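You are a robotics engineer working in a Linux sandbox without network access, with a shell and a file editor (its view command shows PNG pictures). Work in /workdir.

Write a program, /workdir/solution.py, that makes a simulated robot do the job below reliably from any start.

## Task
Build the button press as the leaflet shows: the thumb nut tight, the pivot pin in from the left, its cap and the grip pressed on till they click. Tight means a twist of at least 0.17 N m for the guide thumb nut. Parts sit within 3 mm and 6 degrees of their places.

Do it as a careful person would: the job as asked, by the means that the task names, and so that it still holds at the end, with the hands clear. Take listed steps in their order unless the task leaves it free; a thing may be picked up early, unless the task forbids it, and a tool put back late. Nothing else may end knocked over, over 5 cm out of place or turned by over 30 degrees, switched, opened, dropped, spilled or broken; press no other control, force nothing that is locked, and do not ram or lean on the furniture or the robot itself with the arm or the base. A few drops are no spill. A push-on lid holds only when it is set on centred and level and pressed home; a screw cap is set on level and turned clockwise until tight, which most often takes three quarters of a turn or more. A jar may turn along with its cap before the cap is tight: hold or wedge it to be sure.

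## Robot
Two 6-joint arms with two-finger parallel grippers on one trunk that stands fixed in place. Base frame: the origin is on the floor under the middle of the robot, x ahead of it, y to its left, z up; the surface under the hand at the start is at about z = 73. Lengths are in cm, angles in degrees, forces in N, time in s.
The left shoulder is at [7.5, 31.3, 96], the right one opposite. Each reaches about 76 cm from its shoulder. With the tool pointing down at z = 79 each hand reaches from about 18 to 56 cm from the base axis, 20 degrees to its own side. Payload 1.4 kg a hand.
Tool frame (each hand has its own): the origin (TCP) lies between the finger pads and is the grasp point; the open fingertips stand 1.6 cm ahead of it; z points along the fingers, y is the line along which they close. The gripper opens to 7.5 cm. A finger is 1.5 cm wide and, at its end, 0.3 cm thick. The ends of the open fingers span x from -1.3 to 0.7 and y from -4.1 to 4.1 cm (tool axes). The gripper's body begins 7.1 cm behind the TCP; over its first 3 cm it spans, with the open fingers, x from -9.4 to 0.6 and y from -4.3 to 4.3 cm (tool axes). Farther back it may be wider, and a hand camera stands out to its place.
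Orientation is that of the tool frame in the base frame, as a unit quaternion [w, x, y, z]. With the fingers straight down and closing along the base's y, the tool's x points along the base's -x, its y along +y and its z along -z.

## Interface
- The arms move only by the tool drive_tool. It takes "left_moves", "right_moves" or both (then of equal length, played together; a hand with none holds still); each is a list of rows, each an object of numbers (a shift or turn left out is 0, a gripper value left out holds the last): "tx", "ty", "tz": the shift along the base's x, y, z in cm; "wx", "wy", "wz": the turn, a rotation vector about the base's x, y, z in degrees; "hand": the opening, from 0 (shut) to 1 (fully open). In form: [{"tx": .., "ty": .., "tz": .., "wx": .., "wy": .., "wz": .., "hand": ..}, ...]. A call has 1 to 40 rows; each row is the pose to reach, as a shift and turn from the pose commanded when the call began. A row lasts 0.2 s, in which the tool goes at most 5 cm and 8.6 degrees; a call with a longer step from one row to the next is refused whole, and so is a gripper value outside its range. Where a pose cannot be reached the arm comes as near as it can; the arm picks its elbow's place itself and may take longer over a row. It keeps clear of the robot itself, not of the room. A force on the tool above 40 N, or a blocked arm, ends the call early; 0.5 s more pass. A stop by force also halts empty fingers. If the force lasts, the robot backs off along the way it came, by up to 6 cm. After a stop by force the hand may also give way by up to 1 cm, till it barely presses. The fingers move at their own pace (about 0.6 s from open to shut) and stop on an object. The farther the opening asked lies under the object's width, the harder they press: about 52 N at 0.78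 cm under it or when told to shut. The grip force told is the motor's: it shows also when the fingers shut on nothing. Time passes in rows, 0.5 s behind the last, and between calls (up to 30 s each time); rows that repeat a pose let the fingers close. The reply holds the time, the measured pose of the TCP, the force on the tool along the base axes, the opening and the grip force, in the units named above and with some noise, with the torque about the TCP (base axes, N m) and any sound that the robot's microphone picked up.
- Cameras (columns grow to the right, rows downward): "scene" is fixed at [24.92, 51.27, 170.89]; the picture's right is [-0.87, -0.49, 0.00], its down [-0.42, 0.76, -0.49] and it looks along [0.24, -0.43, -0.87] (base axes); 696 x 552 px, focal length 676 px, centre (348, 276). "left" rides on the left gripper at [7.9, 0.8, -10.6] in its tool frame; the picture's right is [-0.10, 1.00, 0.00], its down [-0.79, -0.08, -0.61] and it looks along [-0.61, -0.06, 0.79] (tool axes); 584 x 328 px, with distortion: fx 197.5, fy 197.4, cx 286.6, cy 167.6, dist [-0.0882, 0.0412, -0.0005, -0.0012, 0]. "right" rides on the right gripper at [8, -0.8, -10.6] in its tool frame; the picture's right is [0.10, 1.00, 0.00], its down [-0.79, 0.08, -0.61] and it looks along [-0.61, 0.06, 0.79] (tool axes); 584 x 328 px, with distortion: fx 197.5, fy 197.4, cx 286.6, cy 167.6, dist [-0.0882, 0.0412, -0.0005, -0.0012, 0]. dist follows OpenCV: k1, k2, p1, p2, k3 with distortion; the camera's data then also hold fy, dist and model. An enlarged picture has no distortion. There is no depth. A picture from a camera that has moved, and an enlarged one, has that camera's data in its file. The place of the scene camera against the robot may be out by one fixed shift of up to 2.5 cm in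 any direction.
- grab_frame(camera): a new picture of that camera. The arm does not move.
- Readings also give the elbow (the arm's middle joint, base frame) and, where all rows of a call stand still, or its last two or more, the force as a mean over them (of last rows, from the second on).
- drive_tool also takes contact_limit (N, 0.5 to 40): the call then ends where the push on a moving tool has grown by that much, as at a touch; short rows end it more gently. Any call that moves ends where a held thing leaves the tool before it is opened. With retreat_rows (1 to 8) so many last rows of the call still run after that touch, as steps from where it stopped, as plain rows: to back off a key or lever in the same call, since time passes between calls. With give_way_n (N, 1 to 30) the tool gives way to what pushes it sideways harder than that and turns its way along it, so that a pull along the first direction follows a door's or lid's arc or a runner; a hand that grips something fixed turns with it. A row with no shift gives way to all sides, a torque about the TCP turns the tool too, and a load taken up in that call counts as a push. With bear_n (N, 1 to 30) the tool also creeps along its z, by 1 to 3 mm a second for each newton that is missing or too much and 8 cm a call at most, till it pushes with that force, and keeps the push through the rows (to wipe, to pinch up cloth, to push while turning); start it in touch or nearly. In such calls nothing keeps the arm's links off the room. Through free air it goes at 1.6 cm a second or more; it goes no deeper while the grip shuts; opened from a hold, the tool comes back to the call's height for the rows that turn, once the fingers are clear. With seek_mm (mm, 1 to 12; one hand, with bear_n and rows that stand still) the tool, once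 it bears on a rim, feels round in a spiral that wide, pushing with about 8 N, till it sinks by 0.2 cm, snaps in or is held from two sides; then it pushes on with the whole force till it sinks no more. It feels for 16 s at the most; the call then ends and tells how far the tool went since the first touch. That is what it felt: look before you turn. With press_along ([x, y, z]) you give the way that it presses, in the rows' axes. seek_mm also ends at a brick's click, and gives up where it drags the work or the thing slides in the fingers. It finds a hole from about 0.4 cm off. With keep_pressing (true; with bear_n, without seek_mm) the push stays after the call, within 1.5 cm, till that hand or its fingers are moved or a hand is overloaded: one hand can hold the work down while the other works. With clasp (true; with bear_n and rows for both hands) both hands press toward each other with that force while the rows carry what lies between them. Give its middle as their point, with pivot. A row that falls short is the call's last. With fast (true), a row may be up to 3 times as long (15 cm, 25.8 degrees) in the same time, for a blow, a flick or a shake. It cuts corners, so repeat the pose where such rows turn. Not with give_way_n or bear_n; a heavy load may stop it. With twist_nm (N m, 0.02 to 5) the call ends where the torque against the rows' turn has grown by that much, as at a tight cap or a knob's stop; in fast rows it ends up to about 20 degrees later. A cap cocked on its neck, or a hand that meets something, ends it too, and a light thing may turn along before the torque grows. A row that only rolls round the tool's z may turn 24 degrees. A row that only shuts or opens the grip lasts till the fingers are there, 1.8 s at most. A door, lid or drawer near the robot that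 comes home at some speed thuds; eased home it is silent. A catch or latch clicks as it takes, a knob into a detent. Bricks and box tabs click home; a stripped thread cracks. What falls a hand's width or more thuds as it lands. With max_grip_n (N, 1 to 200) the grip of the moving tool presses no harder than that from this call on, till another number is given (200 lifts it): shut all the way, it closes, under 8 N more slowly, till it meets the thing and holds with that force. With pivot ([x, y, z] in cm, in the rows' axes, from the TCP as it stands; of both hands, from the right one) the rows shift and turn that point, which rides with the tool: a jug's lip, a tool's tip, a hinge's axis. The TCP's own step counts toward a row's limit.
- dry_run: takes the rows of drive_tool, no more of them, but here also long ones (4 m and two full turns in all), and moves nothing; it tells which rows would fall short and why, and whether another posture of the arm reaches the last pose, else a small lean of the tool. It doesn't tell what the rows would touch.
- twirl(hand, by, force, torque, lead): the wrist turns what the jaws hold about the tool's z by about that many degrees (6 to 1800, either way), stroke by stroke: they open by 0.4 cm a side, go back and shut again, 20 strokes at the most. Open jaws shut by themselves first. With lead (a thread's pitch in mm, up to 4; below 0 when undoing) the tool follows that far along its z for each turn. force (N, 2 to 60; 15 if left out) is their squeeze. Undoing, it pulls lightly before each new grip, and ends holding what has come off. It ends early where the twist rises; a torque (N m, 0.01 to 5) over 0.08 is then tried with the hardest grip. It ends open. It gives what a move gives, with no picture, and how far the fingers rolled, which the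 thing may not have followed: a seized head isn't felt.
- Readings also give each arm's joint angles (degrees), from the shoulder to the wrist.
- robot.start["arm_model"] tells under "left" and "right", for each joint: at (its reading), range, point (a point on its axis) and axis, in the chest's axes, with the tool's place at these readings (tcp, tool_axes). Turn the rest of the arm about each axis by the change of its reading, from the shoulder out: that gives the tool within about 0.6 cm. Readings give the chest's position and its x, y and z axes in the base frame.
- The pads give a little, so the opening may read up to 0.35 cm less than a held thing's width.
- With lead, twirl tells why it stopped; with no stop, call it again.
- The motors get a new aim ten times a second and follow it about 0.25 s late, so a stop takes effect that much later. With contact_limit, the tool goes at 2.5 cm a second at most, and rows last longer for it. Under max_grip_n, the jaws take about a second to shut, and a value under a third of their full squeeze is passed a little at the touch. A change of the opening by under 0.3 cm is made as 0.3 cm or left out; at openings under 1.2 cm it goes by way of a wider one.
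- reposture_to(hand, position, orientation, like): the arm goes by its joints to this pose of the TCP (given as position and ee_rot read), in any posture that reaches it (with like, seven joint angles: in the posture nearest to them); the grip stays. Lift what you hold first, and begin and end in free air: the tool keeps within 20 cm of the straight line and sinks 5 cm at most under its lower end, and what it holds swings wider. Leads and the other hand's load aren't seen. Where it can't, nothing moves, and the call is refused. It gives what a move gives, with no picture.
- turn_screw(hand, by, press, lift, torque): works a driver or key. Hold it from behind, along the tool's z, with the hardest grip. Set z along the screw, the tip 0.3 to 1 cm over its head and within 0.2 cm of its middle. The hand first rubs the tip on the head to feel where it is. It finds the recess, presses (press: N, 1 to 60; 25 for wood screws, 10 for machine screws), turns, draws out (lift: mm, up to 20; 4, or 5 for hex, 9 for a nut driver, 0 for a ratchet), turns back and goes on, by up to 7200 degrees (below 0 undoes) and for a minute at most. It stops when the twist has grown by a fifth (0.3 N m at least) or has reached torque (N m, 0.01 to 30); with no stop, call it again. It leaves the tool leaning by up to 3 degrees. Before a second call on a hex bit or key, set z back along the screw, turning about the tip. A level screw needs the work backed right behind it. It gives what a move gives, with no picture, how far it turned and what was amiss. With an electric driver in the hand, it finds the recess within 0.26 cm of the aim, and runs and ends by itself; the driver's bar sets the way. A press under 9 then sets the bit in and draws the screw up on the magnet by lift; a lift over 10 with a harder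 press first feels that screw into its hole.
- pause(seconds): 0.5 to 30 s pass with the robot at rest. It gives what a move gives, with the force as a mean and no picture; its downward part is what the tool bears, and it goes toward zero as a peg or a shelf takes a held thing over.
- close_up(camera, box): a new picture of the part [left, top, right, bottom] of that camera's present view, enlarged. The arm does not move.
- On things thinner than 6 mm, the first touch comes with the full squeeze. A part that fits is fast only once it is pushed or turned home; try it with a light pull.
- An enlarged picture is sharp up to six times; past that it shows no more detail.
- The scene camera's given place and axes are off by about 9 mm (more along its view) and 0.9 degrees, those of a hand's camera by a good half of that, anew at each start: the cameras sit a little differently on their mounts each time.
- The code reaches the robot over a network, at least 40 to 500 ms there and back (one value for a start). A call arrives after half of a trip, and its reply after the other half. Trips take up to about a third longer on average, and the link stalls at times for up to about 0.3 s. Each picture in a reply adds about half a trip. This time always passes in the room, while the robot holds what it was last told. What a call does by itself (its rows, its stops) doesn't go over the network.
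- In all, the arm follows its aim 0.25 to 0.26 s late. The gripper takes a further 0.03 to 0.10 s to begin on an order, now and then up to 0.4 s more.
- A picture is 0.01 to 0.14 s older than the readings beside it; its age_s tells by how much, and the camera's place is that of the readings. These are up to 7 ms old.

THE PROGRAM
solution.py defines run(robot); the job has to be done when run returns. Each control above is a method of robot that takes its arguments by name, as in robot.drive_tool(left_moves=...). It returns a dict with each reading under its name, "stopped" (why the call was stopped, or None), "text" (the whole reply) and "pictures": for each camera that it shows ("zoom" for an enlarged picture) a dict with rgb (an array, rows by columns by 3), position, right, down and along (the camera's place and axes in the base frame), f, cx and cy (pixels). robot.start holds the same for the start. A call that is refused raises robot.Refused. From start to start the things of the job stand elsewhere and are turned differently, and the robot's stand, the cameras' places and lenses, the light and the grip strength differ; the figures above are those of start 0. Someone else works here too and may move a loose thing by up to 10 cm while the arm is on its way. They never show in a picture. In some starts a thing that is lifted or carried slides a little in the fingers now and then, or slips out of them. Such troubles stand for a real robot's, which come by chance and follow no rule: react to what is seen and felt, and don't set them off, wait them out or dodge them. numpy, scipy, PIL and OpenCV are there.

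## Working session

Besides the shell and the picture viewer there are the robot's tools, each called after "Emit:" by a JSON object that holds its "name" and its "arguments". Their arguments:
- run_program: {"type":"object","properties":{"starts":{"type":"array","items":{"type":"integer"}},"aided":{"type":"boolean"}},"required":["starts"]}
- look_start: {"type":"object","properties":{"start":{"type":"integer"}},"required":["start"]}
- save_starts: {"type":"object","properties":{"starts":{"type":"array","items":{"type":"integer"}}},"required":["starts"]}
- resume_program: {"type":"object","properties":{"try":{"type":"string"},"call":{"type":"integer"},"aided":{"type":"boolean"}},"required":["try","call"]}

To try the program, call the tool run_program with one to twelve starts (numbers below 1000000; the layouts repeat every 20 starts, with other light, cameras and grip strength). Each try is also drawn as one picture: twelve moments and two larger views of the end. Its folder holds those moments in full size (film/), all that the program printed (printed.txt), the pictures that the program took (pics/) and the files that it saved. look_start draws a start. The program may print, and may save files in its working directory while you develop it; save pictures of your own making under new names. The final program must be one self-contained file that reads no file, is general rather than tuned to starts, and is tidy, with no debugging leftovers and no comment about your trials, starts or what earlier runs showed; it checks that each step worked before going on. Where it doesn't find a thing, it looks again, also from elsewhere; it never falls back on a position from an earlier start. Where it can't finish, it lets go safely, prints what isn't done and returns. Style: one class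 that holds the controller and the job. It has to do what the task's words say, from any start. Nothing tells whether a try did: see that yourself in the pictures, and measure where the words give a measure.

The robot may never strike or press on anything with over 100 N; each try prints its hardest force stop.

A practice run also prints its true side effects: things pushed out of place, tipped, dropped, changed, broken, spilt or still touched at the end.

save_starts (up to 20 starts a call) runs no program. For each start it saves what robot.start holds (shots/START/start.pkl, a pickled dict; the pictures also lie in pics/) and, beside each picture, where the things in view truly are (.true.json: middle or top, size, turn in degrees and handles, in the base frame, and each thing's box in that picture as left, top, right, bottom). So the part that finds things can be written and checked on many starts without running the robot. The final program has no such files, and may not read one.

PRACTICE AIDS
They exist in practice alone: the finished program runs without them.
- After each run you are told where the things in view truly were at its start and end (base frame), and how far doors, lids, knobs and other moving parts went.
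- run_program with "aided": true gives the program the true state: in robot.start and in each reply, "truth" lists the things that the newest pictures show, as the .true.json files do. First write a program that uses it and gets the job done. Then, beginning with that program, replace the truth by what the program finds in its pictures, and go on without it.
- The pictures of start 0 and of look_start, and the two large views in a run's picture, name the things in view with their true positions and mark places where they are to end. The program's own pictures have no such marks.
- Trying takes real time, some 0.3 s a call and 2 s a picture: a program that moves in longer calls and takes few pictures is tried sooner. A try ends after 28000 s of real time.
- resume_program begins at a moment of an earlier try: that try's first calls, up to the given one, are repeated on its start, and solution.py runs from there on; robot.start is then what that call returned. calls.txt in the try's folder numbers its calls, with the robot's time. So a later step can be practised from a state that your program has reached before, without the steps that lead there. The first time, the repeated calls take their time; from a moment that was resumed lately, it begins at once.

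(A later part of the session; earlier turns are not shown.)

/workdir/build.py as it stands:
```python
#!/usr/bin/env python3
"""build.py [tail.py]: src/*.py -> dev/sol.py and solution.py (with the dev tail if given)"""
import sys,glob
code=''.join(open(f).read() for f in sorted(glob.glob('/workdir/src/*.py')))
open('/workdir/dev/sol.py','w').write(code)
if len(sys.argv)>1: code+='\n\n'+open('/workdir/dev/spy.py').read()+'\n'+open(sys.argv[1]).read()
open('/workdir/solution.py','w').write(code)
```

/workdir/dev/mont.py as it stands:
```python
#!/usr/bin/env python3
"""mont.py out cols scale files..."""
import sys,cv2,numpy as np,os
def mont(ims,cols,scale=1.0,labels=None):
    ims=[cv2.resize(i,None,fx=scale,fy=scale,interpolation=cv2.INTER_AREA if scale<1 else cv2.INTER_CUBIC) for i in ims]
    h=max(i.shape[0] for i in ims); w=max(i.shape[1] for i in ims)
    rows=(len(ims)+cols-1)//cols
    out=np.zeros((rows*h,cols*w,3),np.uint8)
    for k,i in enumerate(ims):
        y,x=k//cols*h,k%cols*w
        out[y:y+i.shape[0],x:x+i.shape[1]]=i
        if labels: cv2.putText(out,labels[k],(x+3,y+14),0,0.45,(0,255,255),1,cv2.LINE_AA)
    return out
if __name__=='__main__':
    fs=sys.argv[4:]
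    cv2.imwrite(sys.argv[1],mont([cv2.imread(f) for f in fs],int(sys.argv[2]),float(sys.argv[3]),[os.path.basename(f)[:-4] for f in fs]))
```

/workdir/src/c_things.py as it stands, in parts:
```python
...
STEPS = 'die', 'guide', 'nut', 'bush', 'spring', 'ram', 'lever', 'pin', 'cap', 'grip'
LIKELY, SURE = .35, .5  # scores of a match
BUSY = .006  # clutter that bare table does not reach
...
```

```bash
cd /workdir; cat src/f_parts.py
```

```text
    # ------------------------------------------------------------ planning grasps

    def costs(self, hand, name, T, grasps, seating, slack=0.):
        """For each grasp: the cost of taking the part at T or of leaving it there; infinite where it can't be done."""
        part = PARTS[name]
        if seating:
            rises = [T @ shift(0, 0, RELEASE.get(name, 0.)), T @ shift(0, 0, part.depth + .5)]
        else:
            rises = [T, shift(0, 0, LIFT.get(name, 1.5)) @ T]
        tools = np.array([rises[0] @ grasps, rises[1] @ grasps, rises[0] @ grasps @ shift(0, 0, -2 if seating else -4)])
        q, spare = self.reach(hand, tools)
        spare = spare.min(0) + 3 * slack
        cost = np.where(spare > (3 if seating else 5), 2 * np.clip(1 - spare / 16, 0, 1) ** 2 + np.abs(q[0, ..., 4]) / 300, np.inf)
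        if not seating:
            cost[np.abs(tools[0, ..., 2, 1]) > .1 + slack] = np.inf
        boxes = self.obstacles(hand, [name, 'arm'])
        for stage, gap in enumerate(part.width + np.array([1, 0, 1] if seating else [2, 0, 2])):
            left = np.isfinite(cost)
            if left.any():
                share = self.room(hand, q[stage][left], gap, boxes)[0]
                cost[left] += np.where(share > -slack, 1.5 * (1 - np.minimum(share, 1)) ** 2, np.inf)
        return cost

    def options(self, hand, name, T, seating=False, kinds=slice(None)):
        """The least cost of each kind of grasp at T, and the grasp that has it."""
        grasps = GRASPS[name][kinds]
        cost = self.costs(hand, name, T, grasps, seating)
        best = np.arange(len(grasps)), cost.argmin(1)
        return cost[best], grasps[best]

    def seating_costs(self, hand, name):
        tilts = np.repeat(TILTS, len(GRASPS[name]) // len(TILTS))
        cost = self.options(hand, name, self.frame() @ PARTS[name].seat, True)[0]
        return cost + np.abs(tilts - TILT.get(name, 25)) / 60

    def spots(self, name, keep_off=()):
        """Free places on the table where a part may be set down, each as the part's pose."""
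        grid = np.array([(x, y, self.frame()[2, 3]) for x in range(33, 62, 4) for y in range(-58, 43, 4)], float)
        boxes = self.obstacles('left', [name, 'arm'])[1:] + list(keep_off)
        rests = [resting(name, self.frame()[:3, :3] @ turn(2, a)) for a in REST_TURNS.get(name, [0])]
        places = np.array([shift(grid) @ rest for rest in rests]).reshape(-1, 4, 4)
        points = apply(places, corners_of(PARTS[name].boxes))
        free = np.minimum(distance(points, boxes).min(1), 3 + points[..., 0].min(1) - TABLE_FRONT)
        return places[free > 3.5], free[free > 3.5]

    def plan(self, name, hands=SIDE, detour=DETOUR):
        """The first leg of the best way to a part's seat: hand, grasp, and a place to set it down on the way or None."""
        takes = {hand: self.options(hand, name, self.loose[name]) for hand in SIDE}
        seats = {hand: self.seating_costs(hand, name) for hand in hands}
        plans = [((takes[hand][0] + seat).min(), hand, takes[hand][1][(takes[hand][0] + seat).argmin()], None)
                 for hand, seat in seats.items()]
        places, free = self.spots(name)
        least = detour + min(cost.min() for cost, _ in takes.values()) + min(seat.min() for seat in seats.values())
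        for place in places[np.argsort(self.reach_hints(name, places, takes, seats) - free / 9)][:14]:
            if min(plan[0] for plan in plans) < least + .7:
                break
            onward = min(self.leg(hand, name, place, seat)[0] for hand, seat in seats.items())
            for hand, (take, grasps) in takes.items() if np.isfinite(onward) else ():
                cost, kind, grasp = self.leg(hand, name, place, take)
                plans.append((detour + cost + onward, hand, grasps[kind], place @ grasp @ inverse(grasps[kind])))
        best = min(plans, key=lambda plan: plan[0])
        if not np.isfinite(best[0]):
            raise Trouble(f'no way to bring the {name} to its place')
        return best[1:]

    def leg(self, hand, name, place, other_end):
        """The best grasp at a place on the table, given what each kind of grasp costs at the leg's other end."""
        kinds = np.argsort(other_end)[:10]
        kinds = kinds[np.isfinite(other_end[kinds])]
        if not len(kinds):
            return np.inf, 0, np.eye(4)
        cost, grasps = self.options(hand, name, place, False, kinds)
        best = (cost + other_end[kinds]).argmin()
        return cost[best] + other_end[kinds[best]], kinds[best], grasps[best]

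    def reach_hints(self, name, places, takes, seats):
        """A quick guess, by reach alone, of what a detour by each place costs."""
        total = 0
        for ends in ({hand: take[0] for hand, take in takes.items()}, seats):
            hints = []
            for hand, cost in ends.items():
                kinds = np.argsort(cost)[:6]
                tools = places[:, None, None] @ GRASPS[name][kinds, ::2]
                spare = np.where(np.abs(tools[..., 2, 1]) < .2, self.reach(hand, tools)[1], -99).max(2)
                hints.append((np.minimum(cost[kinds], 50) + np.clip(2 - spare / 10, 0, 9) ** 2).min(1))
            total = total + np.min(hints, 0)
        return total

    # ------------------------------------------------------------ taking a part

    def see_loose(self, name, view, reach):
        """Corrects a loose part's place from a view."""
        part, T, middle = PARTS[name], self.loose[name], middle_of(name)
        upright = part.spins is None and abs(T[2, 2]) > .9
        guesses = [T] if upright or reach < 1 else [swung(T, middle, a) for a in (0, -8, 8)]
        guesses = [shift(0, 0, rise) @ guess for guess in guesses for rise in ((0,) if reach < 1 else (0, -.5, .5))]
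        match = search(part.shape, guesses, self.covered(view, name), reach, level_trust(T, 1, .01 if upright else 8),
                       middle, True, tries=3 + len(guesses))
        if match.score > .33 and match.count > 25:
            self.loose[name] = match.pose
        return match.score > .33 and match.count > 25

    def see_held(self, hand, camera=None):
        """Corrects the estimates from a view of the part in a hand, by default that of its own camera."""
        name, camera = self.held[hand][0], camera or hand
        part, T = PARTS[name], self.load(hand)
        ends = apply(T, [(0, 0, 0), np.array(part.hold) + Z])
        view = self.covered(self.look(camera, ends.mean(0), 1.8 + np.linalg.norm(ends[1] - ends[0]) / 2), name)
        pinch, closing, best = apply(T, np.array(part.hold) + .7 * Z), self.tool(hand)[:3, 1], None
        for turns, cm, degrees in (([0], .2, 2.5), ([0, -7, 7, -15, 15, -25, 25], .5, 4)):
            trust = np.linalg.inv(self.slip(hand, cm, degrees) + np.diag([.1, .1, .1, .3, .3, .3]) ** 2)
            guesses = pose(rotation(np.outer(turns, closing)), pinch) @ shift(-pinch) @ T
            match = search(part.shape, guesses, view, 2.5 * cm, trust, part.hold, tries=3 + len(turns))
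            if match.count > 25 and match.score > (.3 if best is None else best.score + .04):
                best = match
            if match.score > .42 or camera != hand:
                break
        if best is None:
            return False
        measured = inverse(view['camera']) @ best.pose
        sight = inverse(measured)[:3, 3]
        floor = np.diag([.02, .02, .02, .3, .3, .3]) ** 2
        floor[:3, :3] += np.outer(sight, sight) * .013 ** 2
        floor[3:, 3:] += np.eye(3) - np.outer(unit(sight), unit(sight))
        for _ in range(2):
            if self.learn(lambda state: inverse(self.camera(camera, state)) @ self.load(hand, state), measured, best.information, floor):
                return True
            if best.score < .4:
                break
            self.unsettle_load(hand, .5, 10)
        return False

    def clear_of(self, hand, q):
        """Parks the other arm if it is near that posture of this one."""
        if self.room(hand, q, FULL_GAP, self.arm_boxes(OTHER[hand]))[1] < 3.5:
            self.park(OTHER[hand])

    def take(self, hand, name, grasp):
        """Takes a loose part; returns False if it is not where it was thought to be."""
        part = PARTS[name]
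        gap = part.width + 2
        q = self.reach(hand, self.loose[name] @ grasp @ shift(0, 0, -4))[0]
        self.clear_of(hand, q)
        self.travel(hand, q, gap)
        for back, reach in ((1.8, 2.), (0, .6)):
            view = self.look(hand, apply(self.loose[name], middle_of(name)), 1.5 + back / 2 + size_of(name) / 2)
            if not self.see_loose(name, view, reach) and back:
                return False
            T = self.loose[name] @ grasp
            if self.reach(hand, T)[1] < 0:
                return False
            self.slide(hand, T @ shift(0, 0, -back), 1.)
            self.settle(hand, T @ shift(0, 0, -back), (0, 0, 1), within=.25 if back else .12, tries=3)
        self.set_gap(hand, 0, max_grip_n=SQUEEZE.get(name, 200))
        if not -.45 < self.gap[hand] - part.width < .25:
            self.set_gap(hand, gap)
            return False
        self.note_load(hand, name, self.loose.pop(name))
        self.slide(hand, shift(0, 0, LIFT.get(name, 1.5) + .5) @ self.tool(hand), .6, free=False)
        self.check_load(hand)
        self.see_held(hand)
        return True

    def fitting(self, hand, T, seating):
        """The pose T, turned about the part's axis so that it suits the present grasp; None if no turn does."""
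        name = self.held[hand][0]
        spins = pose(turn(2, np.arange(-180, 180, 5.) if PARTS[name].spins is None else [0]))
        cost = self.costs(hand, name, T, spins @ inverse(self.in_hand(hand)), seating, .7)
        return T @ spins[cost.argmin()] if np.isfinite(cost.min()) else None

    def carry(self, hand, T):
        """Takes the held part to a pose in free air."""
        q = self.reach(hand, T @ inverse(self.in_hand(hand)))[0]
        self.clear_of(hand, q)
        self.travel(hand, q)
        self.check_load(hand)
        self.unsettle_load(hand, .06, .7)

    def let_go(self, hand):
        """Takes the load off the arm and opens the fingers; returns where the part is left."""
        name = self.held[hand][0]
        T = self.load(hand)
        self.follow(hand, self.joints(hand)[None], free=False)
        self.set_gap(hand, PARTS[name].width + 1.2)
        del self.held[hand]
        return T

    def set_down(self, hand, place=None):
        """Sets the held part down at a place on the table, or else at the nearest free one."""
        name = self.held[hand][0]
        places = self.spots(name)[0]
        near = self.place_of(name) if place is None else place
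        places = places[np.argsort(np.linalg.norm(places[:, :3, 3] - near[:3, 3], axis=1))]
        fits = (self.fitting(hand, T, False) for T in ([] if place is None else [place]) + list(places))
        place = next((T for T in fits if T is not None), None)
        if place is None:
            raise Trouble(f'no place to set the {name} down')
        self.carry(hand, shift(0, 0, 1.5) @ place)
        self.see_held(hand)
        tools = shift(np.outer([1.1, .7, .4, .1, -.1, -.3, -.3, -.3], Z)) @ place @ inverse(self.in_hand(hand))
        self.push(hand, tools, (0, 0, 0), np.outer([0, 0, 0, .5, 1, 1.5, 2, 2], -Z))
        self.loose[name] = shift((self.let_go(hand) - place)[:3, 3] * [1, 1, 0]) @ place
        self.slide(hand, self.tool(hand) @ shift(0, 0, -3), .8)

    def fetch(self, name, hands=SIDE):
        """Gets a part into a hand that can seat it; returns the hand and the seat, turned to suit the grasp."""
        detour = DETOUR
        for _ in range(7):
            hand, grasp, place = self.plan(name, hands, detour)
            if not self.take(hand, name, grasp):
                self.find_again(name, hand)
                continue
            seat = self.fitting(hand, self.frame() @ PARTS[name].seat, True) if place is None else None
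            if seat is not None:
                return hand, inverse(self.frame()) @ seat
            self.set_down(hand, place)
            detour *= 2
        raise Trouble(f'the {name} could not be taken')

    # ------------------------------------------------------------ bringing a part to its seat

    def over_seat(self, hand, seat, height):
        """The tool pose that has the held part that high over a seat (given in the frame's axes)."""
        return self.frame() @ seat @ shift(np.multiply.outer(height, Z)) @ inverse(self.in_hand(hand))

    def off_seat(self, hand, seat):
        """The held part's shift and turn from a seat, in the seat's axes."""
        return between(self.frame() @ seat, self.load(hand))

    def sight(self, hand, seat, height):
        """Looks at the frame and at the held part, with both hands' cameras where the other one has them in view."""
        self.check_load(hand)
        point, helper = apply(self.frame() @ seat, (0, 0, height)), OTHER[hand]
        seen = self.see_frame(self.look(hand, point, 12 if self.held[hand][0] == 'lever' else 7))
        self.see_held(hand)
        ray = apply(inverse(self.camera(helper)), point)
        if np.abs(ray[:2]).max() < .8 * ray[2] < 30 and self.see_frame(self.look(helper, point, 8)):
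            self.see_held(hand, helper)
        elif not seen and not self.see_frame(self.look(hand, point, 12), 3):
            raise Lost('frame')

    def approach(self, hand, seat, height):
        """Carries the held part over its seat and has the other hand watch."""
        part = PARTS[self.held[hand][0]]
        self.carry(hand, self.frame() @ seat @ shift(0, 0, height + 1))
        marks = apply(self.frame() @ seat, [(0, 0, height + rise) for rise in (.2, .6, 1.1, .8 + part.hold[2] / 2)])
        self.watch(hand, marks[1], marks)

    def align(self, hand, seat, height, within, looks=2):
        """Brings the held part over a seat by sight."""
        for _ in range(looks):
            self.sight(hand, seat, height)
            off = self.off_seat(hand, seat) - [0, 0, height, 0, 0, 0]
            T = self.over_seat(hand, seat, height)
            if self.reach(hand, T)[1] < -1:
                raise Trouble(f'the {hand} hand cannot reach the place of the {self.held[hand][0]}')
            far = np.linalg.norm(off[:3]) > .5 or np.linalg.norm(off[3:]) > 3
            if far:
                self.slide(hand, T, .5)
            self.settle(hand, T, self.in_hand(hand)[:3, 3], (self.frame() @ seat)[:3, 2], within)
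            if not far:
                return

    def stroke(self, hand, seat, keys):
        """Moves the held part by keys of: rows, shift and turn from the seat, and force, all in the seat's axes."""
        keys = np.array([np.r_[0, self.off_seat(hand, seat), 0, 0, 0], *keys], float)
        marks = np.cumsum(keys[:, 0])
        rows = np.array([np.interp(np.arange(1, marks[-1] + 1), marks, column) for column in keys.T[1:]]).T
        T, P = self.frame() @ seat, self.in_hand(hand)
        self.push(hand, nudge(T, rows[:, :6]) @ inverse(P), P[:3, 3], rows[:, 6:] @ T[:3, :3].T)
        self.check_load(hand)
        self.unsettle_load(hand, .04, .7)
        return self.off_seat(hand, seat)

    def leanings(self, hand, seat, height):
        """Directions across the seat in which there is room to lean the held part, the surest first."""
        name = self.held[hand][0]
        ahead = heading(inverse(self.in_hand(hand))[:3, 2])
        ways = turn(2, ahead + np.array([90, -90] if name == 'lever' else [90, -90, 180, 135, -135, 0]))[..., 0]
        leans = np.c_[0 * ways + height * Z, np.cross(Z, ways) * ENTRY[name][1]]
        q, spare = self.reach(hand, nudge(self.frame() @ seat, leans) @ inverse(self.in_hand(hand)))
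        share = np.minimum(self.room(hand, q, self.gap[hand], self.obstacles(hand))[0], spare / 4)
        return ways[np.argsort(-np.minimum(share, .3), kind='stable')[:max(2, (share > 0).sum())]]

    def lean_in(self, hand, seat, mouth, way):
        """Leaning, the held part dips into its seat's mouth, is pushed against the wall and comes upright."""
        back, lean = ENTRY[self.held[hand][0]]
        self.stroke(hand, seat, [np.r_[rows, (mouth + height) * Z - way * back * behind, np.cross(Z, way) * lean * share, way * push - press * Z]
                                 for rows, behind, height, share, push, press in [
                                     (3, 1, .5, 1, 0, 0), (4, 1, 0, 1, 0, 3), (1, 1, 0, 1, 0, 4), (4, 0, -.1, 1, 1.8, 4),
                                     (1, 0, -.1, 1, 1.8, 4), (6, 0, -.1, -.2, 1, 4), (2, 0, -.2, 0, 0, 3)]])

    def rock(self, hand, seat, newtons=4., twist=0.):
        """Wobbles the held part about its leading end while it is pushed along its seat's axis."""
        height = self.off_seat(hand, seat)[2] - .1
        keys = [np.r_[1, 0, 0, height, 2.5 * np.cos(a), 2.5 * np.sin(a), twist * np.sin(a / 2), 0, 0, -newtons]
                for a in np.arange(12) * np.pi / 3]
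        return self.stroke(hand, seat, keys + [np.r_[2, 0, 0, height, 0, 0, 0, 0, 0, -newtons]])

    def enter(self, hand, seat, mouth, tries=9):
        """Feels the held part into its seat's mouth: straight at first, and leaning if that fails."""
        name = self.held[hand][0]
        deep = mouth - ENTERED.get(name, .4)
        for attempt in range(tries):
            self.align(hand, seat, mouth + .3, .06)
            if attempt and attempt % 2 == 0:
                ways = self.leanings(hand, seat, mouth)
                self.lean_in(hand, seat, mouth, ways[(attempt // 2 - 1) % len(ways)])
            else:
                aim, axis = seat @ shift(self.random.normal(size=3) * [.1, .1, 0] * (attempt > 1)), (self.frame() @ seat)[:3, 2]
                self.correct(hand, self.over_seat(hand, aim, mouth - .15), self.in_hand(hand)[:3, 3], axis, force=-axis)
            off = self.off_seat(hand, seat)
            for least in (-.2, .1, .2):
                if deep < off[2] < mouth - least and np.hypot(*off[:2]) < .6:
                    off = self.rock(hand, seat, twist=3 * (name == 'guide'))
            if off[2] <= deep and np.hypot(*off[:2]) < .45:
                return
            self.slide(hand, self.over_seat(hand, seat @ shift(off[:3] * [1, 1, 0]), mouth + .7), .4, free=False)
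        raise Trouble(f'the {name} does not go in')

    def lower(self, hand, seat, height, tries=3, newtons=3., twist=0.):
        """Pushes the held part along its seat's axis, rocking it where it sticks; tells whether it got to the height."""
        for attempt in range(tries):
            off = self.rock(hand, seat, newtons + attempt, twist) if attempt else self.off_seat(hand, seat)
            key = np.r_[off[:2] * .5, height, 0, 0, 0, 0, 0, -newtons]
            if off[2] > height + .12:
                off = self.stroke(hand, seat, [np.r_[3 + int(1.5 * (off[2] - height)), key], np.r_[2, key]])
            if off[2] < height + .15:
                break
        return off[2] < height + .3

    # ------------------------------------------------------------ pressing a part home with both hands

    def strength(self, hand, q, way):
        """The force with which a hand can push that way before its aim leads it too far."""
        lead = give(hand, q, PINCH, 30 * way)
        return 30 * MOST_LEAD / np.abs(lead).max() if self.spare_angle(hand, q + lead) > -1 else 0.

    def brace(self, hand, name, way, enough):
        """Closes a hand on a seated part, in a posture from which it can push that way."""
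        part = KNOB if name == 'grip' else PARTS[name]
        grasps = grasp_table(part).reshape(-1, 4, 4)
        q, spare = self.reach(hand, np.array([self.place_of(name) @ grasps @ shift(0, 0, -back) for back in (0, 2.5)]))
        able = np.flatnonzero(spare.min(0) > 3)
        share = self.room(hand, q[:, able], part.width + 1.2, self.obstacles(hand, [name]))[0].min(0)
        worth = [min(self.strength(hand, q[0, i], way), enough) + 6 * min(room, 1) + min(spare[:, i].min(), 12) / 4 if room > -.1 else 0
                 for i, room in zip(able, share)]
        if max(worth, default=0) < 15:
            raise Trouble(f'the {hand} hand cannot hold the {name}')
        best = able[np.argmax(worth)]
        self.travel(hand, q[1, best], part.width + 1.4)
        self.see_frame(self.look(hand, self.place_of(name)[:3, 3], 10))
        self.slide(hand, self.place_of(name) @ grasps[best], .7)
        self.settle(hand, self.place_of(name) @ grasps[best], PINCH, within=.1)
        self.set_gap(hand, 0, max_grip_n=200)
        if abs(self.gap[hand] - part.width) > .5:
            raise Trouble(f'the {hand} hand did not get hold of the {name}')

    def press(self, hand, way, spared):
        """One hand pushes ever harder and the other holds against it, less the newtons spared; tells whether it snapped."""
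        helper = OTHER[hand]
        starts = {arm: self.tool(arm) for arm in SIDE}
        most = {arm: self.strength(arm, self.joints(arm), sign * way) for arm, sign in ((hand, 1), (helper, -1))}

        def ramp(forces):
            against = np.clip(forces - spared, 0, most[helper])
            return self.drive({hand: self.pushing(hand, self.tool(hand), PINCH, np.outer(forces, way)),
                               helper: self.pushing(helper, self.tool(helper), PINCH, np.outer(-against, way))})

        self.heard, force = '', 0
        for level in np.linspace(8, min(most[hand], most[helper] + FRAME_BEARS, 42), 11):
            if not ramp(np.linspace(force, level, 5)[1:]):
                break
            force = level
            if self.snapped() or max(np.linalg.norm((self.tool(arm) - starts[arm])[:3, 3]) for arm in SIDE) > 2.2:
                break
        if not self.reply['stopped']:
            ramp(np.linspace(force, 0, 8)[1:])
        return self.snapped()

    def snapped(self):
        return 'snap' in self.heard or 'click' in self.heard
```

```bash
cd /workdir; for f in t3 t6 t7 t7b t8; do echo "== $f"; cat dev/$f.py; done
```

```text
== t3
def put(s,name):
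    part=PARTS[name];h,seat=s.fetch(name);s.approach(h,seat,part.depth)
    if name=='spring':
        s.align(h,seat,.35,.07,3);s.stroke(h,seat,[[3,0,0,-.1,0,0,0,0,0,-.7],[2,0,0,-.1,0,0,0,0,0,-.7]])
    elif name=='ram':
        s.align(h,seat,9.6,.1,3);s.stroke(h,seat,[[6,0,0,7.2,0,0,0,0,0,0]]);s.align(h,seat,7.1,.07,2)
        s.stroke(h,seat,[[5,0,0,5.5,0,0,0,0,0,-1.5]]);s.lower(h,seat,.3,newtons=2)
    else:
        s.enter(h,seat,part.depth);s.lower(h,seat,RELEASE.get(name,0),twist=4*(name=='guide'))
    s.sight(h,seat,part.depth);s.say('at',s.off_seat(h,seat));s.seat=seat;s.checkpoint(name+'_in');s.let_go(h);s.seated[name]=part.seat
    s.slide(h,s.tool(h)@shift(0,0,-2.5),.6);s.look(h,apply(s.frame(),part.seat[:3,3]),5);s.say('done',name,rel(s,name));s.checkpoint(name)
def run(robot):
    s=Spy(robot)
    try:
        begin(s)
        for name in ('die','guide','nut','bush','spring','ram','lever'):
            try: put(s,name)
            except Trouble as e:
                s.say('TROUBLE',e)
                for h in list(s.held): s.set_down(h)
    finally: s.dump()
== t6
def run(robot):
    s=resumed(robot,'/workdir/runs/016_start12/cp/cal.pkl');h='right'
    def truth():
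        s.look('scene');t=s.robot.truth['press frame'];return t['centre'],t['yaw'],t.get('tilt')
    def wrench(P):
        q=s.read[h];J=jacobian(h,q,P);J[:3]=np.degrees(J[:3])/100;tau=STIFFNESS*np.radians(s.lead(h)-s.lag[h].mean(0))
        return np.linalg.solve(J.T,tau),tau
    def grab(G,gap):
        T=s.frame()@G;s.travel(h,s.reach(h,T@shift(0,0,-5))[0],gap);s.see_frame(s.look(h,T[:3,3],10));T=s.frame()@G
        s.slide(h,T,1.);s.settle(h,T,within=.2);s.set_gap(h,0,max_grip_n=200);s.say('grabbed',s.gap[h],s.joints(h),truth());s.look(h)
    def pick(p,low):
        for t in range(low,95,5):
            G=pose(tool_axes(90,t),p);q,sp=s.reach(h,s.frame()@G)
            if sp>12: log(t,q,sp,s.room(h,q,7.,s.obstacles(h)));return G
    def release():
        s.follow(h,s.joints(h)[None],free=False);s.follow(h,s.joints(h)[None],free=False);s.set_gap(h,7.5);s.unsettle_frame(1,4,s.true_frame());s.slide(h,s.tool(h)@shift(0,0,-5),1.)
        s.see_frame(s.look(h,s.tool(h)[:3,3],12),3)
    try:
        grab(pick((0,5.5,20.5),20),7.);T0=s.tool(h);W=0
        for F in (8,12,16,20,24,28,32):
            ok=s.push(h,T0,(0,0,0),np.outer([F-2,F,F],Z));s.say('lift',F,s.tool(h)[:3,3]-T0[:3,3],between(T0,s.tool(h))[3:],*wrench((0,0,0)),s.gap[h],truth())
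            if not ok or s.tool(h)[2,3]-T0[2,3]>.8: break
        L=F*.55;s.push(h,T0,(0,0,0),np.outer([F-4,L+3,L,L],Z))
        for k in range(1,9):
            Ts=shift(np.outer(k*2-np.array([1.5,1,.5,0]),-Y))@T0
            ok=s.push(h,Ts,(0,0,0),np.array([L*Z-min(3*k,6)*Y]*4));s.say('drag',k*2,s.tool(h)[:3,3]-T0[:3,3],between(T0,s.tool(h))[3:],*wrench((0,0,0)),s.gap[h],truth())
            if not ok: break
        s.look(h);release();s.park(h);s.say(truth())
    finally: s.dump()
== t7
def run(robot):
    s=resumed(robot,'/workdir/runs/022_start12/cp/nut.pkl');part=PARTS['nut']
    try:
        T=s.frame()@part.seat@shift(0,0,.3);plans=[]
        for h in SIDE:
            c=s.costs(h,'nut',T,GRASPS['nut'],True)
            for n in range(4,13):
                w=np.max([np.roll(c,-k,1) for k in range(n+1)],0)+np.abs(TILTS)[:,None]/90-n/6
                i,j=np.unravel_index(w.argmin(),w.shape);plans.append((w.min(),h,TILTS[i],j*10-180,n))
        _,h,tilt,low,n=min(plans);s.say(h,tilt,low,n)
        G=grasp_poses('nut',np.full(2*n+1,tilt),low+np.arange(2*n+1)*5.)[::2][::-1]
        s.travel(h,s.reach(h,T@G[0])[0],3.5,['nut']);s.see_frame(s.look(h,T[:3,3],8));z=.6;tight=0
        for k in range(40):
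            T=s.frame()@part.seat@shift(0,0,z);qs=s.reach(h,T@G)[0]
            rows=np.r_[qs[::-1] if k else qs[:1],qs[:1],qs[1:]];gaps=np.r_[[3.3]*(len(qs) if k else 1),[0]*len(qs)]
            aims=forward(h,s.aims_for(h,rows)[0])
            if k: aims=np.r_[s.aim[h][None],aims];gaps=np.r_[3.3,gaps]
            s.drive({h:aims},{h:gaps},max_grip_n=15);r=s.reply
            w=s.wrench(h,(0,0,.7));off=between(T@G[-1],s.tool(h))
            s.look(h,T[:3,3],3);t=s.robot.truth[NAMES['nut']];s.say(k,'w',w.round(2),'off',off,r[h+'_torque'],r[h+'_gripper_force'],s.gap[h],t['centre'][2],t['yaw'])
            z=t['centre'][2]-73-.95-6.24
            tight+=w[5]<-.2 and z<.15
            if tight>=3: break
        s.checkpoint('tight')
    finally: s.dump()
== t7b
def run(robot):
    s=resumed(robot,'/workdir/runs/023_start12/cp/tight.pkl');part=PARTS['nut']
    try:
        h,tilt,low,n='right',55.,110,8
        G=grasp_poses('nut',np.full(2*n+1,tilt),low+np.arange(2*n+1)*5.)[::-1]
        for k,(F,tw) in enumerate([(25,.1),(25,.15),(25,.15),(25,.15),(25,.2),(25,.25),(25,.3),(25,.4),(25,.5),(50,.5),(50,.6),(50,.8)]):
            T=s.frame()@part.seat@shift(0,0,.1);qs=s.reach(h,T@G)[0]
            back=qs[::-2];gaps=np.r_[3.3,[3.3]*(len(back)),0]
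            aims=forward(h,s.aims_for(h,np.r_[back,back[-1:]])[0])
            s.drive({h:np.r_[s.aim[h][None],aims]},{h:gaps},max_grip_n=F)
            s.follow(h,qs[1:],free=False,twist_nm=tw);r=s.reply
            w=s.wrench(h,(0,0,.7));off=between(T@G[-1],s.tool(h))
            s.look(h,T[:3,3],3);t=s.robot.truth[NAMES['nut']];s.say(k,F,tw,'w',w.round(2),'lead',s.lead(h),'off',np.linalg.norm(off[3:]).round(1),r[h+'_torque'],r[h+'_gripper_force'],s.gap[h],t['centre'][2],t['yaw'],s.robot.truth['press frame']['yaw'])
        s.checkpoint('tight')
    finally: s.dump()
== t8
def lever(s):
    name='lever';part=PARTS[name];h,seat=s.fetch(name);s.approach(h,seat,part.depth)
    for k in range(4):
        s.align(h,seat,2.9,.1);w=(-1)**k
        off=s.stroke(h,seat,[[3,-.2*w,0,2.8,0,8*w,0,0,0,0],[4,-.2*w,0,2.2,0,8*w,0,0,0,-1],[4,0,0,2.,0,8*w,0,1.5*w,0,-1],[5,0,0,1.6,0,0,0,.7*w,0,-1],[4,0,0,.6,0,0,0,0,0,-.5]])
        if off[2]<1.6: break
        s.slide(h,s.over_seat(h,seat,3.2),.4,free=False)
    s.align(h,seat,.25,.06,3);s.say('before',s.off_seat(h,seat))
    s.stroke(h,seat,[[3,0,0,-.1,0,0,0,0,0,0],[2,0,0,-.1,0,0,0,0,0,0]]);s.sight(h,seat,1);s.say('at',s.off_seat(h,seat));s.seat=seat;s.checkpoint('lever_in')
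    s.let_go(h);s.seated[name]=part.seat;s.slide(h,s.tool(h)@shift(0,0,-2.5),.6)
    s.look(OTHER[h],apply(s.frame(),PIVOT),3);s.look(OTHER[h],apply(s.frame(),PIVOT),10);s.say('done',rel(s,name),rel(s,'ram'));s.checkpoint(name)
def pin(s):
    name='pin';part=PARTS[name];h,seat=s.fetch(name,['left']);s.approach(h,seat,part.depth)
    s.enter(h,seat,5.);s.seat=seat;s.checkpoint('pin_entered');s.sight(h,seat,4);s.say(s.off_seat(h,seat))
    ok=s.lower(h,seat,0);s.sight(h,seat,1);s.say('pin',ok,s.off_seat(h,seat),rel(s,'pin'),rel(s,'lever'));s.checkpoint('pin_in')
def run(robot):
    s=resumed(robot,'/workdir/runs/022_start3/cp/ram.pkl')
    try:
        lever(s);pin(s)
    finally: s.dump()
```

```bash
cd /workdir; for f in t10 t11 t12 t14 t15 t16 off; do echo "== $f"; cat dev/$f.py; done
```

```text
== t10
def press(s,h,seat,name,levels):
    o=OTHER[h];To=s.tool(o);axis=(s.frame()@seat)[:3,2];last=0;F0=s.frame()
    for F in levels:
        off=s.off_seat(h,seat);P=s.in_hand(h);f=np.outer(np.r_[np.linspace(last,F,5)[1:],F],axis);last=F
        ok=s.drive({h:s.pushing(h,s.over_seat(h,seat,off[2]-.1),P[:3,3],-f),o:s.pushing(o,To,(0,0,.8),f)})
        s.look('scene',apply(s.frame()@seat,(0,0,0)),8)
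        s.say('press',F,s.off_seat(h,seat),'helper',s.frame()[:3,:3].T@(s.tool(o)[:3,3]-To[:3,3]),s.force(h,P[:3,3]).round(1),s.force(o).round(1),'lead',[np.linalg.norm(s.aim[k][:3,3]-forward(k,s.read[k])[:3,3]).round(1) for k in (h,o)],rel(s,name)[:2],s.robot.truth['press frame'].get('tilt'))
        if not ok or 'click' in s.reply['text'] or s.clicked: break
    f=np.outer(np.linspace(last,0,6)[1:],axis)
    s.drive({h:s.pushing(h,s.tool(h),P[:3,3],-f),o:s.pushing(o,To,(0,0,.8),f)})
_note=Spy.note
def note(s,r):
    if 'click' in r.get('text',''): s.clicked=True
    return _note(s,r)
Spy.note=note
def cap(s):
    h,seat=s.fetch('cap',['right']);s.approach(h,seat,1.1);s.align(h,seat,1.6,.1);s.say('brace',s.brace('left','pin'));s.seat=seat;s.checkpoint('braced')
    s.enter(h,seat,1.1);s.checkpoint('cap_entered');s.clicked=False
    press(s,h,seat,'cap',range(6,40,3));s.sight(h,seat,1);s.say(s.off_seat(h,seat));s.let_go(h);s.seated['cap']=PARTS['cap'].seat;s.set_gap('left',3.4)
    for k in SIDE: s.slide(k,s.tool(k)@shift(0,0,-2.5),.6)
    s.look('right',apply(s.frame(),PIVOT),5);s.say(rel(s,'cap'),rel(s,'pin'));s.checkpoint('cap')
def grip(s):
    h,seat=s.fetch('grip');s.say('tilt',angle(s.in_hand(h)[:3,2],-Z));s.approach(h,seat,4);s.enter(h,seat,4);s.seat=seat;s.checkpoint('grip_entered')
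    s.lower(h,seat,0,1);s.say('brace',s.brace(OTHER[h],'lever'));s.checkpoint('grip_braced');s.clicked=False
    press(s,h,seat,'grip',range(6,40,3));s.sight(h,seat,1);s.say(s.off_seat(h,seat));s.let_go(h);s.seated['grip']=PARTS['grip'].seat;s.set_gap(OTHER[h],3.4)
    for k in SIDE: s.slide(k,s.tool(k)@shift(0,0,-2.5),.6)
    s.look('scene');s.say(rel(s,'grip'));s.checkpoint('grip')
def run(robot):
    s=resumed(robot,'/workdir/runs/026_start3/cp/pin_in.pkl');h='left'
    try:
        s.let_go(h);s.seated['pin']=PARTS['pin'].seat;s.slide(h,s.tool(h)@shift(0,0,-2.5),.6);s.checkpoint('pin')
        cap(s);grip(s)
    finally: s.dump()
== t11
def show(s,tag):
    s.look('scene',apply(s.frame(),PIVOT),6);a,b=rel(s,'cap')[0],rel(s,'pin')[0]
    s.say(tag,'cap',a[0].round(2),'pin',b[0].round(2),'d',(a-b)[0].round(2),'tilt',s.robot.truth['press frame'].get('tilt'),*[f"{s.force(k).round(0)} {s.last.get(k+'_ft_force')} {between(s.aim[k],forward(k,s.read[k])).reshape(2,3).__pow__(2).sum(1)**.5}" for k in SIDE])
def run(robot):
    s=resumed(robot,'/workdir/runs/028_start3/cp/cap_entered.pkl');h='right';o='left';seat=s.seat;s.last={}
    try:
        s.clicked=False;show(s,'start')
        s.set_gap(o,3.4);s.slide(o,s.tool(o)@shift(0,0,-2.5),.6)
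        T=s.place_of('pin');G=grasp_poses('pin',np.array(20.),np.array(110.))
        s.travel(o,s.reach(o,T@G@shift(0,0,-2))[0]);s.see_frame(s.look(o,T[:3,3],10));T=s.place_of('pin');s.slide(o,T@G,.7);s.settle(o,T@G,within=.12);s.set_gap(o,0)
        To=s.tool(o);axis=(s.frame()@seat)[:3,2];last=0;Th=s.tool(h);P=s.in_hand(h)
        for F in (5,10,15,20,23,26,29,32,35,38):
            f=np.r_[np.linspace(last,F,5)[1:],F];last=F
            ok=s.drive({h:s.pushing(h,s.tool(h),P[:3,3],np.outer(-f,axis)),o:s.pushing(o,s.tool(o),(0,0,.8),np.outer(f+2,axis))});s.last=s.reply
            show(s,F)
            if s.clicked or not ok: break
        if ok:
            f=np.outer(np.linspace(last,0,6)[1:],axis);s.drive({h:s.pushing(h,s.tool(h),P[:3,3],-f),o:s.pushing(o,s.tool(o),(0,0,.8),f)})
        show(s,'off')
        for F in (2,4,6):
            f=np.full(3,-F);ok=s.drive({h:s.pushing(h,s.tool(h),P[:3,3],np.outer(-f,axis)),o:s.pushing(o,s.tool(o),(0,0,.8),np.outer(f,axis))});s.last=s.reply
            show(s,-F)
            if s.off_seat(h,seat)[2]>.5: break
    finally: s.dump()
== t12
def press(s,h,seat,name,levels):
    o=OTHER[h];To=s.tool(o);axis=(s.frame()@seat)[:3,2];last=0;F0=s.frame()
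    for F in levels:
        off=s.off_seat(h,seat);P=s.in_hand(h);f=np.outer(np.r_[np.linspace(last,F,5)[1:],F],axis);last=F
        ok=s.drive({h:s.pushing(h,s.over_seat(h,seat,off[2]-.1),P[:3,3],-f),o:s.pushing(o,s.tool(o),(0,0,.8),f)})
        s.look('scene',apply(s.frame()@seat,(0,0,0)),8)
        s.say('press',F,s.off_seat(h,seat),'helper',s.frame()[:3,:3].T@(s.tool(o)[:3,3]-To[:3,3]),s.force(h,P[:3,3]).round(1),s.force(o).round(1),'lead',s.lead(h).round(),s.lead(o).round(),rel(s,name)[:2],s.robot.truth['press frame'].get('tilt'))
        if not ok or 'click' in s.reply['text'] or s.clicked: break
    f=np.outer(np.linspace(last,0,6)[1:],axis)
    s.drive({h:s.pushing(h,s.tool(h),P[:3,3],-f),o:s.pushing(o,To,(0,0,.8),f)})
def grip(s):
    s.find_again();h,seat=s.fetch('grip');s.say('tilt',angle(s.in_hand(h)[:3,2],-Z));s.approach(h,seat,4);s.enter(h,seat,4);s.seat=seat;s.checkpoint('grip_entered')
    s.lower(h,seat,0,2);s.sight(h,seat,1);s.say(s.off_seat(h,seat),rel(s,'grip'));s.checkpoint('grip_on');s.say('brace',s.brace(OTHER[h],'lever'));s.checkpoint('grip_braced');s.clicked=False
    press(s,h,seat,'grip',range(6,40,3));s.sight(h,seat,1);s.say(s.off_seat(h,seat));s.let_go(h);s.seated['grip']=PARTS['grip'].seat;s.set_gap(OTHER[h],3.4)
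    for k in SIDE: s.slide(k,s.tool(k)@shift(0,0,-2.5),.6)
    s.look('scene');s.say(rel(s,'grip'));s.checkpoint('grip')
def run(robot):
    s=resumed(robot,'/workdir/runs/028_start3/cp/cap.pkl')
    try: grip(s)
    finally: s.dump()
== t14
def run(robot):
    s=resumed(robot,'/workdir/runs/032_start3/cp/grip_loose.pkl');s.film=1
    try:
        way=s.frame()[:3,1]
        s.brace('right','grip',way,42);s.say(s.joints('right'),s.gap,inverse(s.frame())@s.tool('right'))
        s.brace('left','pin',-way,32);s.say(s.joints('left'),s.gap,inverse(s.frame())@s.tool('left'));s.checkpoint('braced')
        s.say(s.press('right',way,5))
        for k in SIDE: s.set_gap(k,s.gap[k]+1.4);s.slide(k,s.tool(k)@shift(0,0,-2.5),.6)
        s.look('scene',apply(s.frame(),(0,-3,20)),16);s.say(rel(s,'grip'))
    finally: s.dump()
== t15
def run(robot):
    s=resumed(robot,'/workdir/runs/033_start3/cp/braced.pkl');way=s.frame()[:3,1];h,o='right','left';T0={k:s.tool(k) for k in SIDE}
    def rep(tag):
        R=s.frame()[:3,:3].T
        log(tag,*[f"{k[0]} at {apply(inverse(s.frame()),s.tool(k)[:3,3])} lead {(joints_for(k,s.aim[k])[0]-s.read[k]).round(1)} ft {(R@s.reply[k+'_ft_force']).round()}" for k in SIDE])
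    def go(F,H):
        F,H=np.atleast_1d(F),np.atleast_1d(H)
        ok=s.drive({h:s.pushing(h,T0[h],PINCH,np.outer(F,way)),o:s.pushing(o,T0[o],PINCH,np.outer(-H,way))});rep(F[-1]);return ok
    try:
        for F in (26,30,34,38,42):
            go(np.linspace(0,F,5)[1:],np.linspace(0,F-6,5)[1:])
            go(np.linspace(F,0,4)[1:],np.linspace(F-6,0,4)[1:])
            s.look('scene',apply(s.frame(),(0,-3,20)),16);s.say(rel(s,'grip'),rel(s,'lever'),s.heard,s.robot.truth['press frame'])
            if s.snapped(): break
    finally: s.dump()
== t16
def run(robot):
    s=Spy(robot);s.fixtures=[box_of((30,120),(-40,25),(73,97))]
    for h in SIDE: s.travel(h,np.array([80.*SIDE[h],-70,145,15,0,0]))
    out=dict(lens=s.lens,read=s.read,tiles=[])
    def grab(cam,n):
        W,H=s.lens[cam]['rgb'].shape[1::-1];tiles=[]
        for box in [[0,0,W,H]]+[[W*i//n,H*j//n,W*(i+1)//n,H*(j+1)//n] for j in range(n) for i in range(n)]:
            p=s.note(s.robot.close_up(camera=cam,box=box))['pictures']['zoom'];tiles.append((box,p))
        out['tiles'].append((cam,dict(s.read),tiles))
    grab('scene',4)
    for h in SIDE:
        s.travel(h,joints_for(h,pose(tool_axes(-15*SIDE[h],8),(32,27*SIDE[h],104)))[0]);grab(h,3);s.park(h)
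    out['truth']=s.robot.truth;pickle.dump(out,open('survey.pkl','wb'))
== off
"""offline builder from saved starts (true layout)"""
import sys,pickle,json,time,glob
__name0=__name__
G={'__name__':'offline'}
exec(open('/workdir/dev/sol.py').read()+'\n'+open('/workdir/dev/spy.py').read(),G)
globals().update({k:v for k,v in G.items() if not k.startswith('__')})
from lay import truth
class Fake:
    Refused=Exception
    def __init__(s,n): s.start=pickle.load(open(f'/workdir/shots/{n}/start.pkl','rb'))
def make(n):
    s=Spy(Fake(n));s.robot.truth={k:dict(v,centre=v.get('centre',v.get('middle'))) for k,v in truth(n).items()}
    s.frame_anchor=s.true_frame();s.true_parts()
    for h in SIDE: s.read[h]=np.array([50.*SIDE[h],-55,135,45,0,0])
    return s
def at(x,y,yaw): return pose(turn(2,yaw),[x,y,73])@shift(-FRAME_MIDDLE)
def load(run,tag):
    d=sorted(glob.glob('/workdir/runs/'+run+'*'))[-1];f=Fake(0);f.start['pictures']=pickle.load(open(f'{d}/cp/{tag}.pkl','rb'))['lens'];s=Spy(f);s.restore(f'{d}/cp/{tag}.pkl');return s
```

View /workdir/start0/pics/000_scene.png

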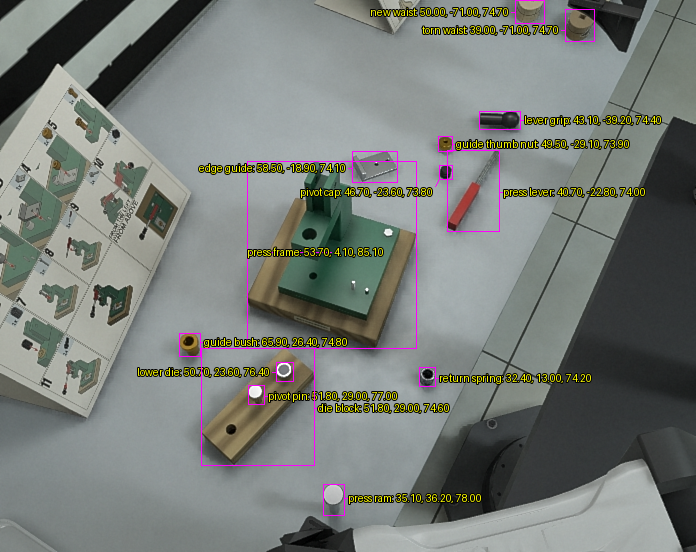

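```bash
cd /workdir; python build.py; export OMP_NUM_THREADS=1 OPENBLAS_NUM_THREADS=1; sed -i 's/^LIKELY, SURE = .35, .5 /LIKELY, SURE = .42, .62 /' src/c_things.py; python build.py; time python dev/surv.py 0
```

```text
21 scene 48s 44p: die 69/29 guide 72/60 nut 77/27 bush 69/22 spring 68/42 ram 62/29 lever 77/0 pin 51/53 cap 85/63 grip 62/33 block 71/0 
22 scene 38s 36p: die 72/30 guide 64/60 nut 74/32 bush 74/23 spring 64/28 ram 69/25 lever 69/1 pin 66/0 cap 0/42? grip 68/26 block 79/0 
25 scene 22s 27p: die 58/29 guide 65/48 nut 78/34 bush 77/22 spring 45/34 ram 75/37 lever 76/0 pin 62/0 cap 66/51 grip 81/32 block 46/12 
26 scene 15s 16p: die 64/22 guide 72/35 nut 80/29 bush 80/20 spring 69/33 ram 73/26 lever 85/0 pin 62/0 cap 74/57 grip 72/31 block 77/0 
27 scene 33s 39p: die 81/35 guide 65/48 nut 75/33 bush 77/22 spring 77/37 ram 77/25 lever 76/0 pin 64/0 cap 80/51 grip 61/38 block 84/0 
28 scene 33s 35p: die 76/31 guide 67/37 nut 79/19 bush 0/26? spring 68/42 ram 78/27 lever 82/0 pin 67/32 cap 77/42 grip 44/33 block 76/0 
30 scene 9s 10p: die 73/0 guide 69/32 nut 76/33 bush 80/20 spring 72/33 ram 77/25 lever 73/0 pin 66/0 cap 63/49 grip 76/25 block 84/0 
33 scene 9s 11p: die 67/29 guide 70/24 nut 80/28 bush 76/21 spring 67/26 ram 68/21 lever 71/0 pin 61/0 cap 75/51 grip 66/20 block 79/0 
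34 scene 47s 43p: die 75/25 guide 73/44 nut 78/37 bush 68/27 spring 73/31 ram 56/30 lever 72/0 pin 56/49 cap 0/51? grip 78/11 block 81/0 
36 scene 9s 12p: die 78/32 guide 71/29 nut 81/32 bush 71/25 spring 74/40 ram 67/26 lever 77/0 pin 56/0 cap 83/65 grip 76/19 block 79/0 
37 scene 49s 44p: die 70/26 guide 63/53 nut 72/33 bush 76/25 spring 70/37 ram 62/30 lever 44/56!! pin 55/50 cap 72/51 grip 73/50 block 81/0 
39 scene 14s 15p: die 83/36 guide 76/47 nut 77/25 bush 72/24 spring 68/32 ram 66/25 lever 71/0 pin 65/40 cap 0/69!! grip 70/54 block 80/0 

real	3m2.462s
user	5m57.970s
sys	0m1.614s
```

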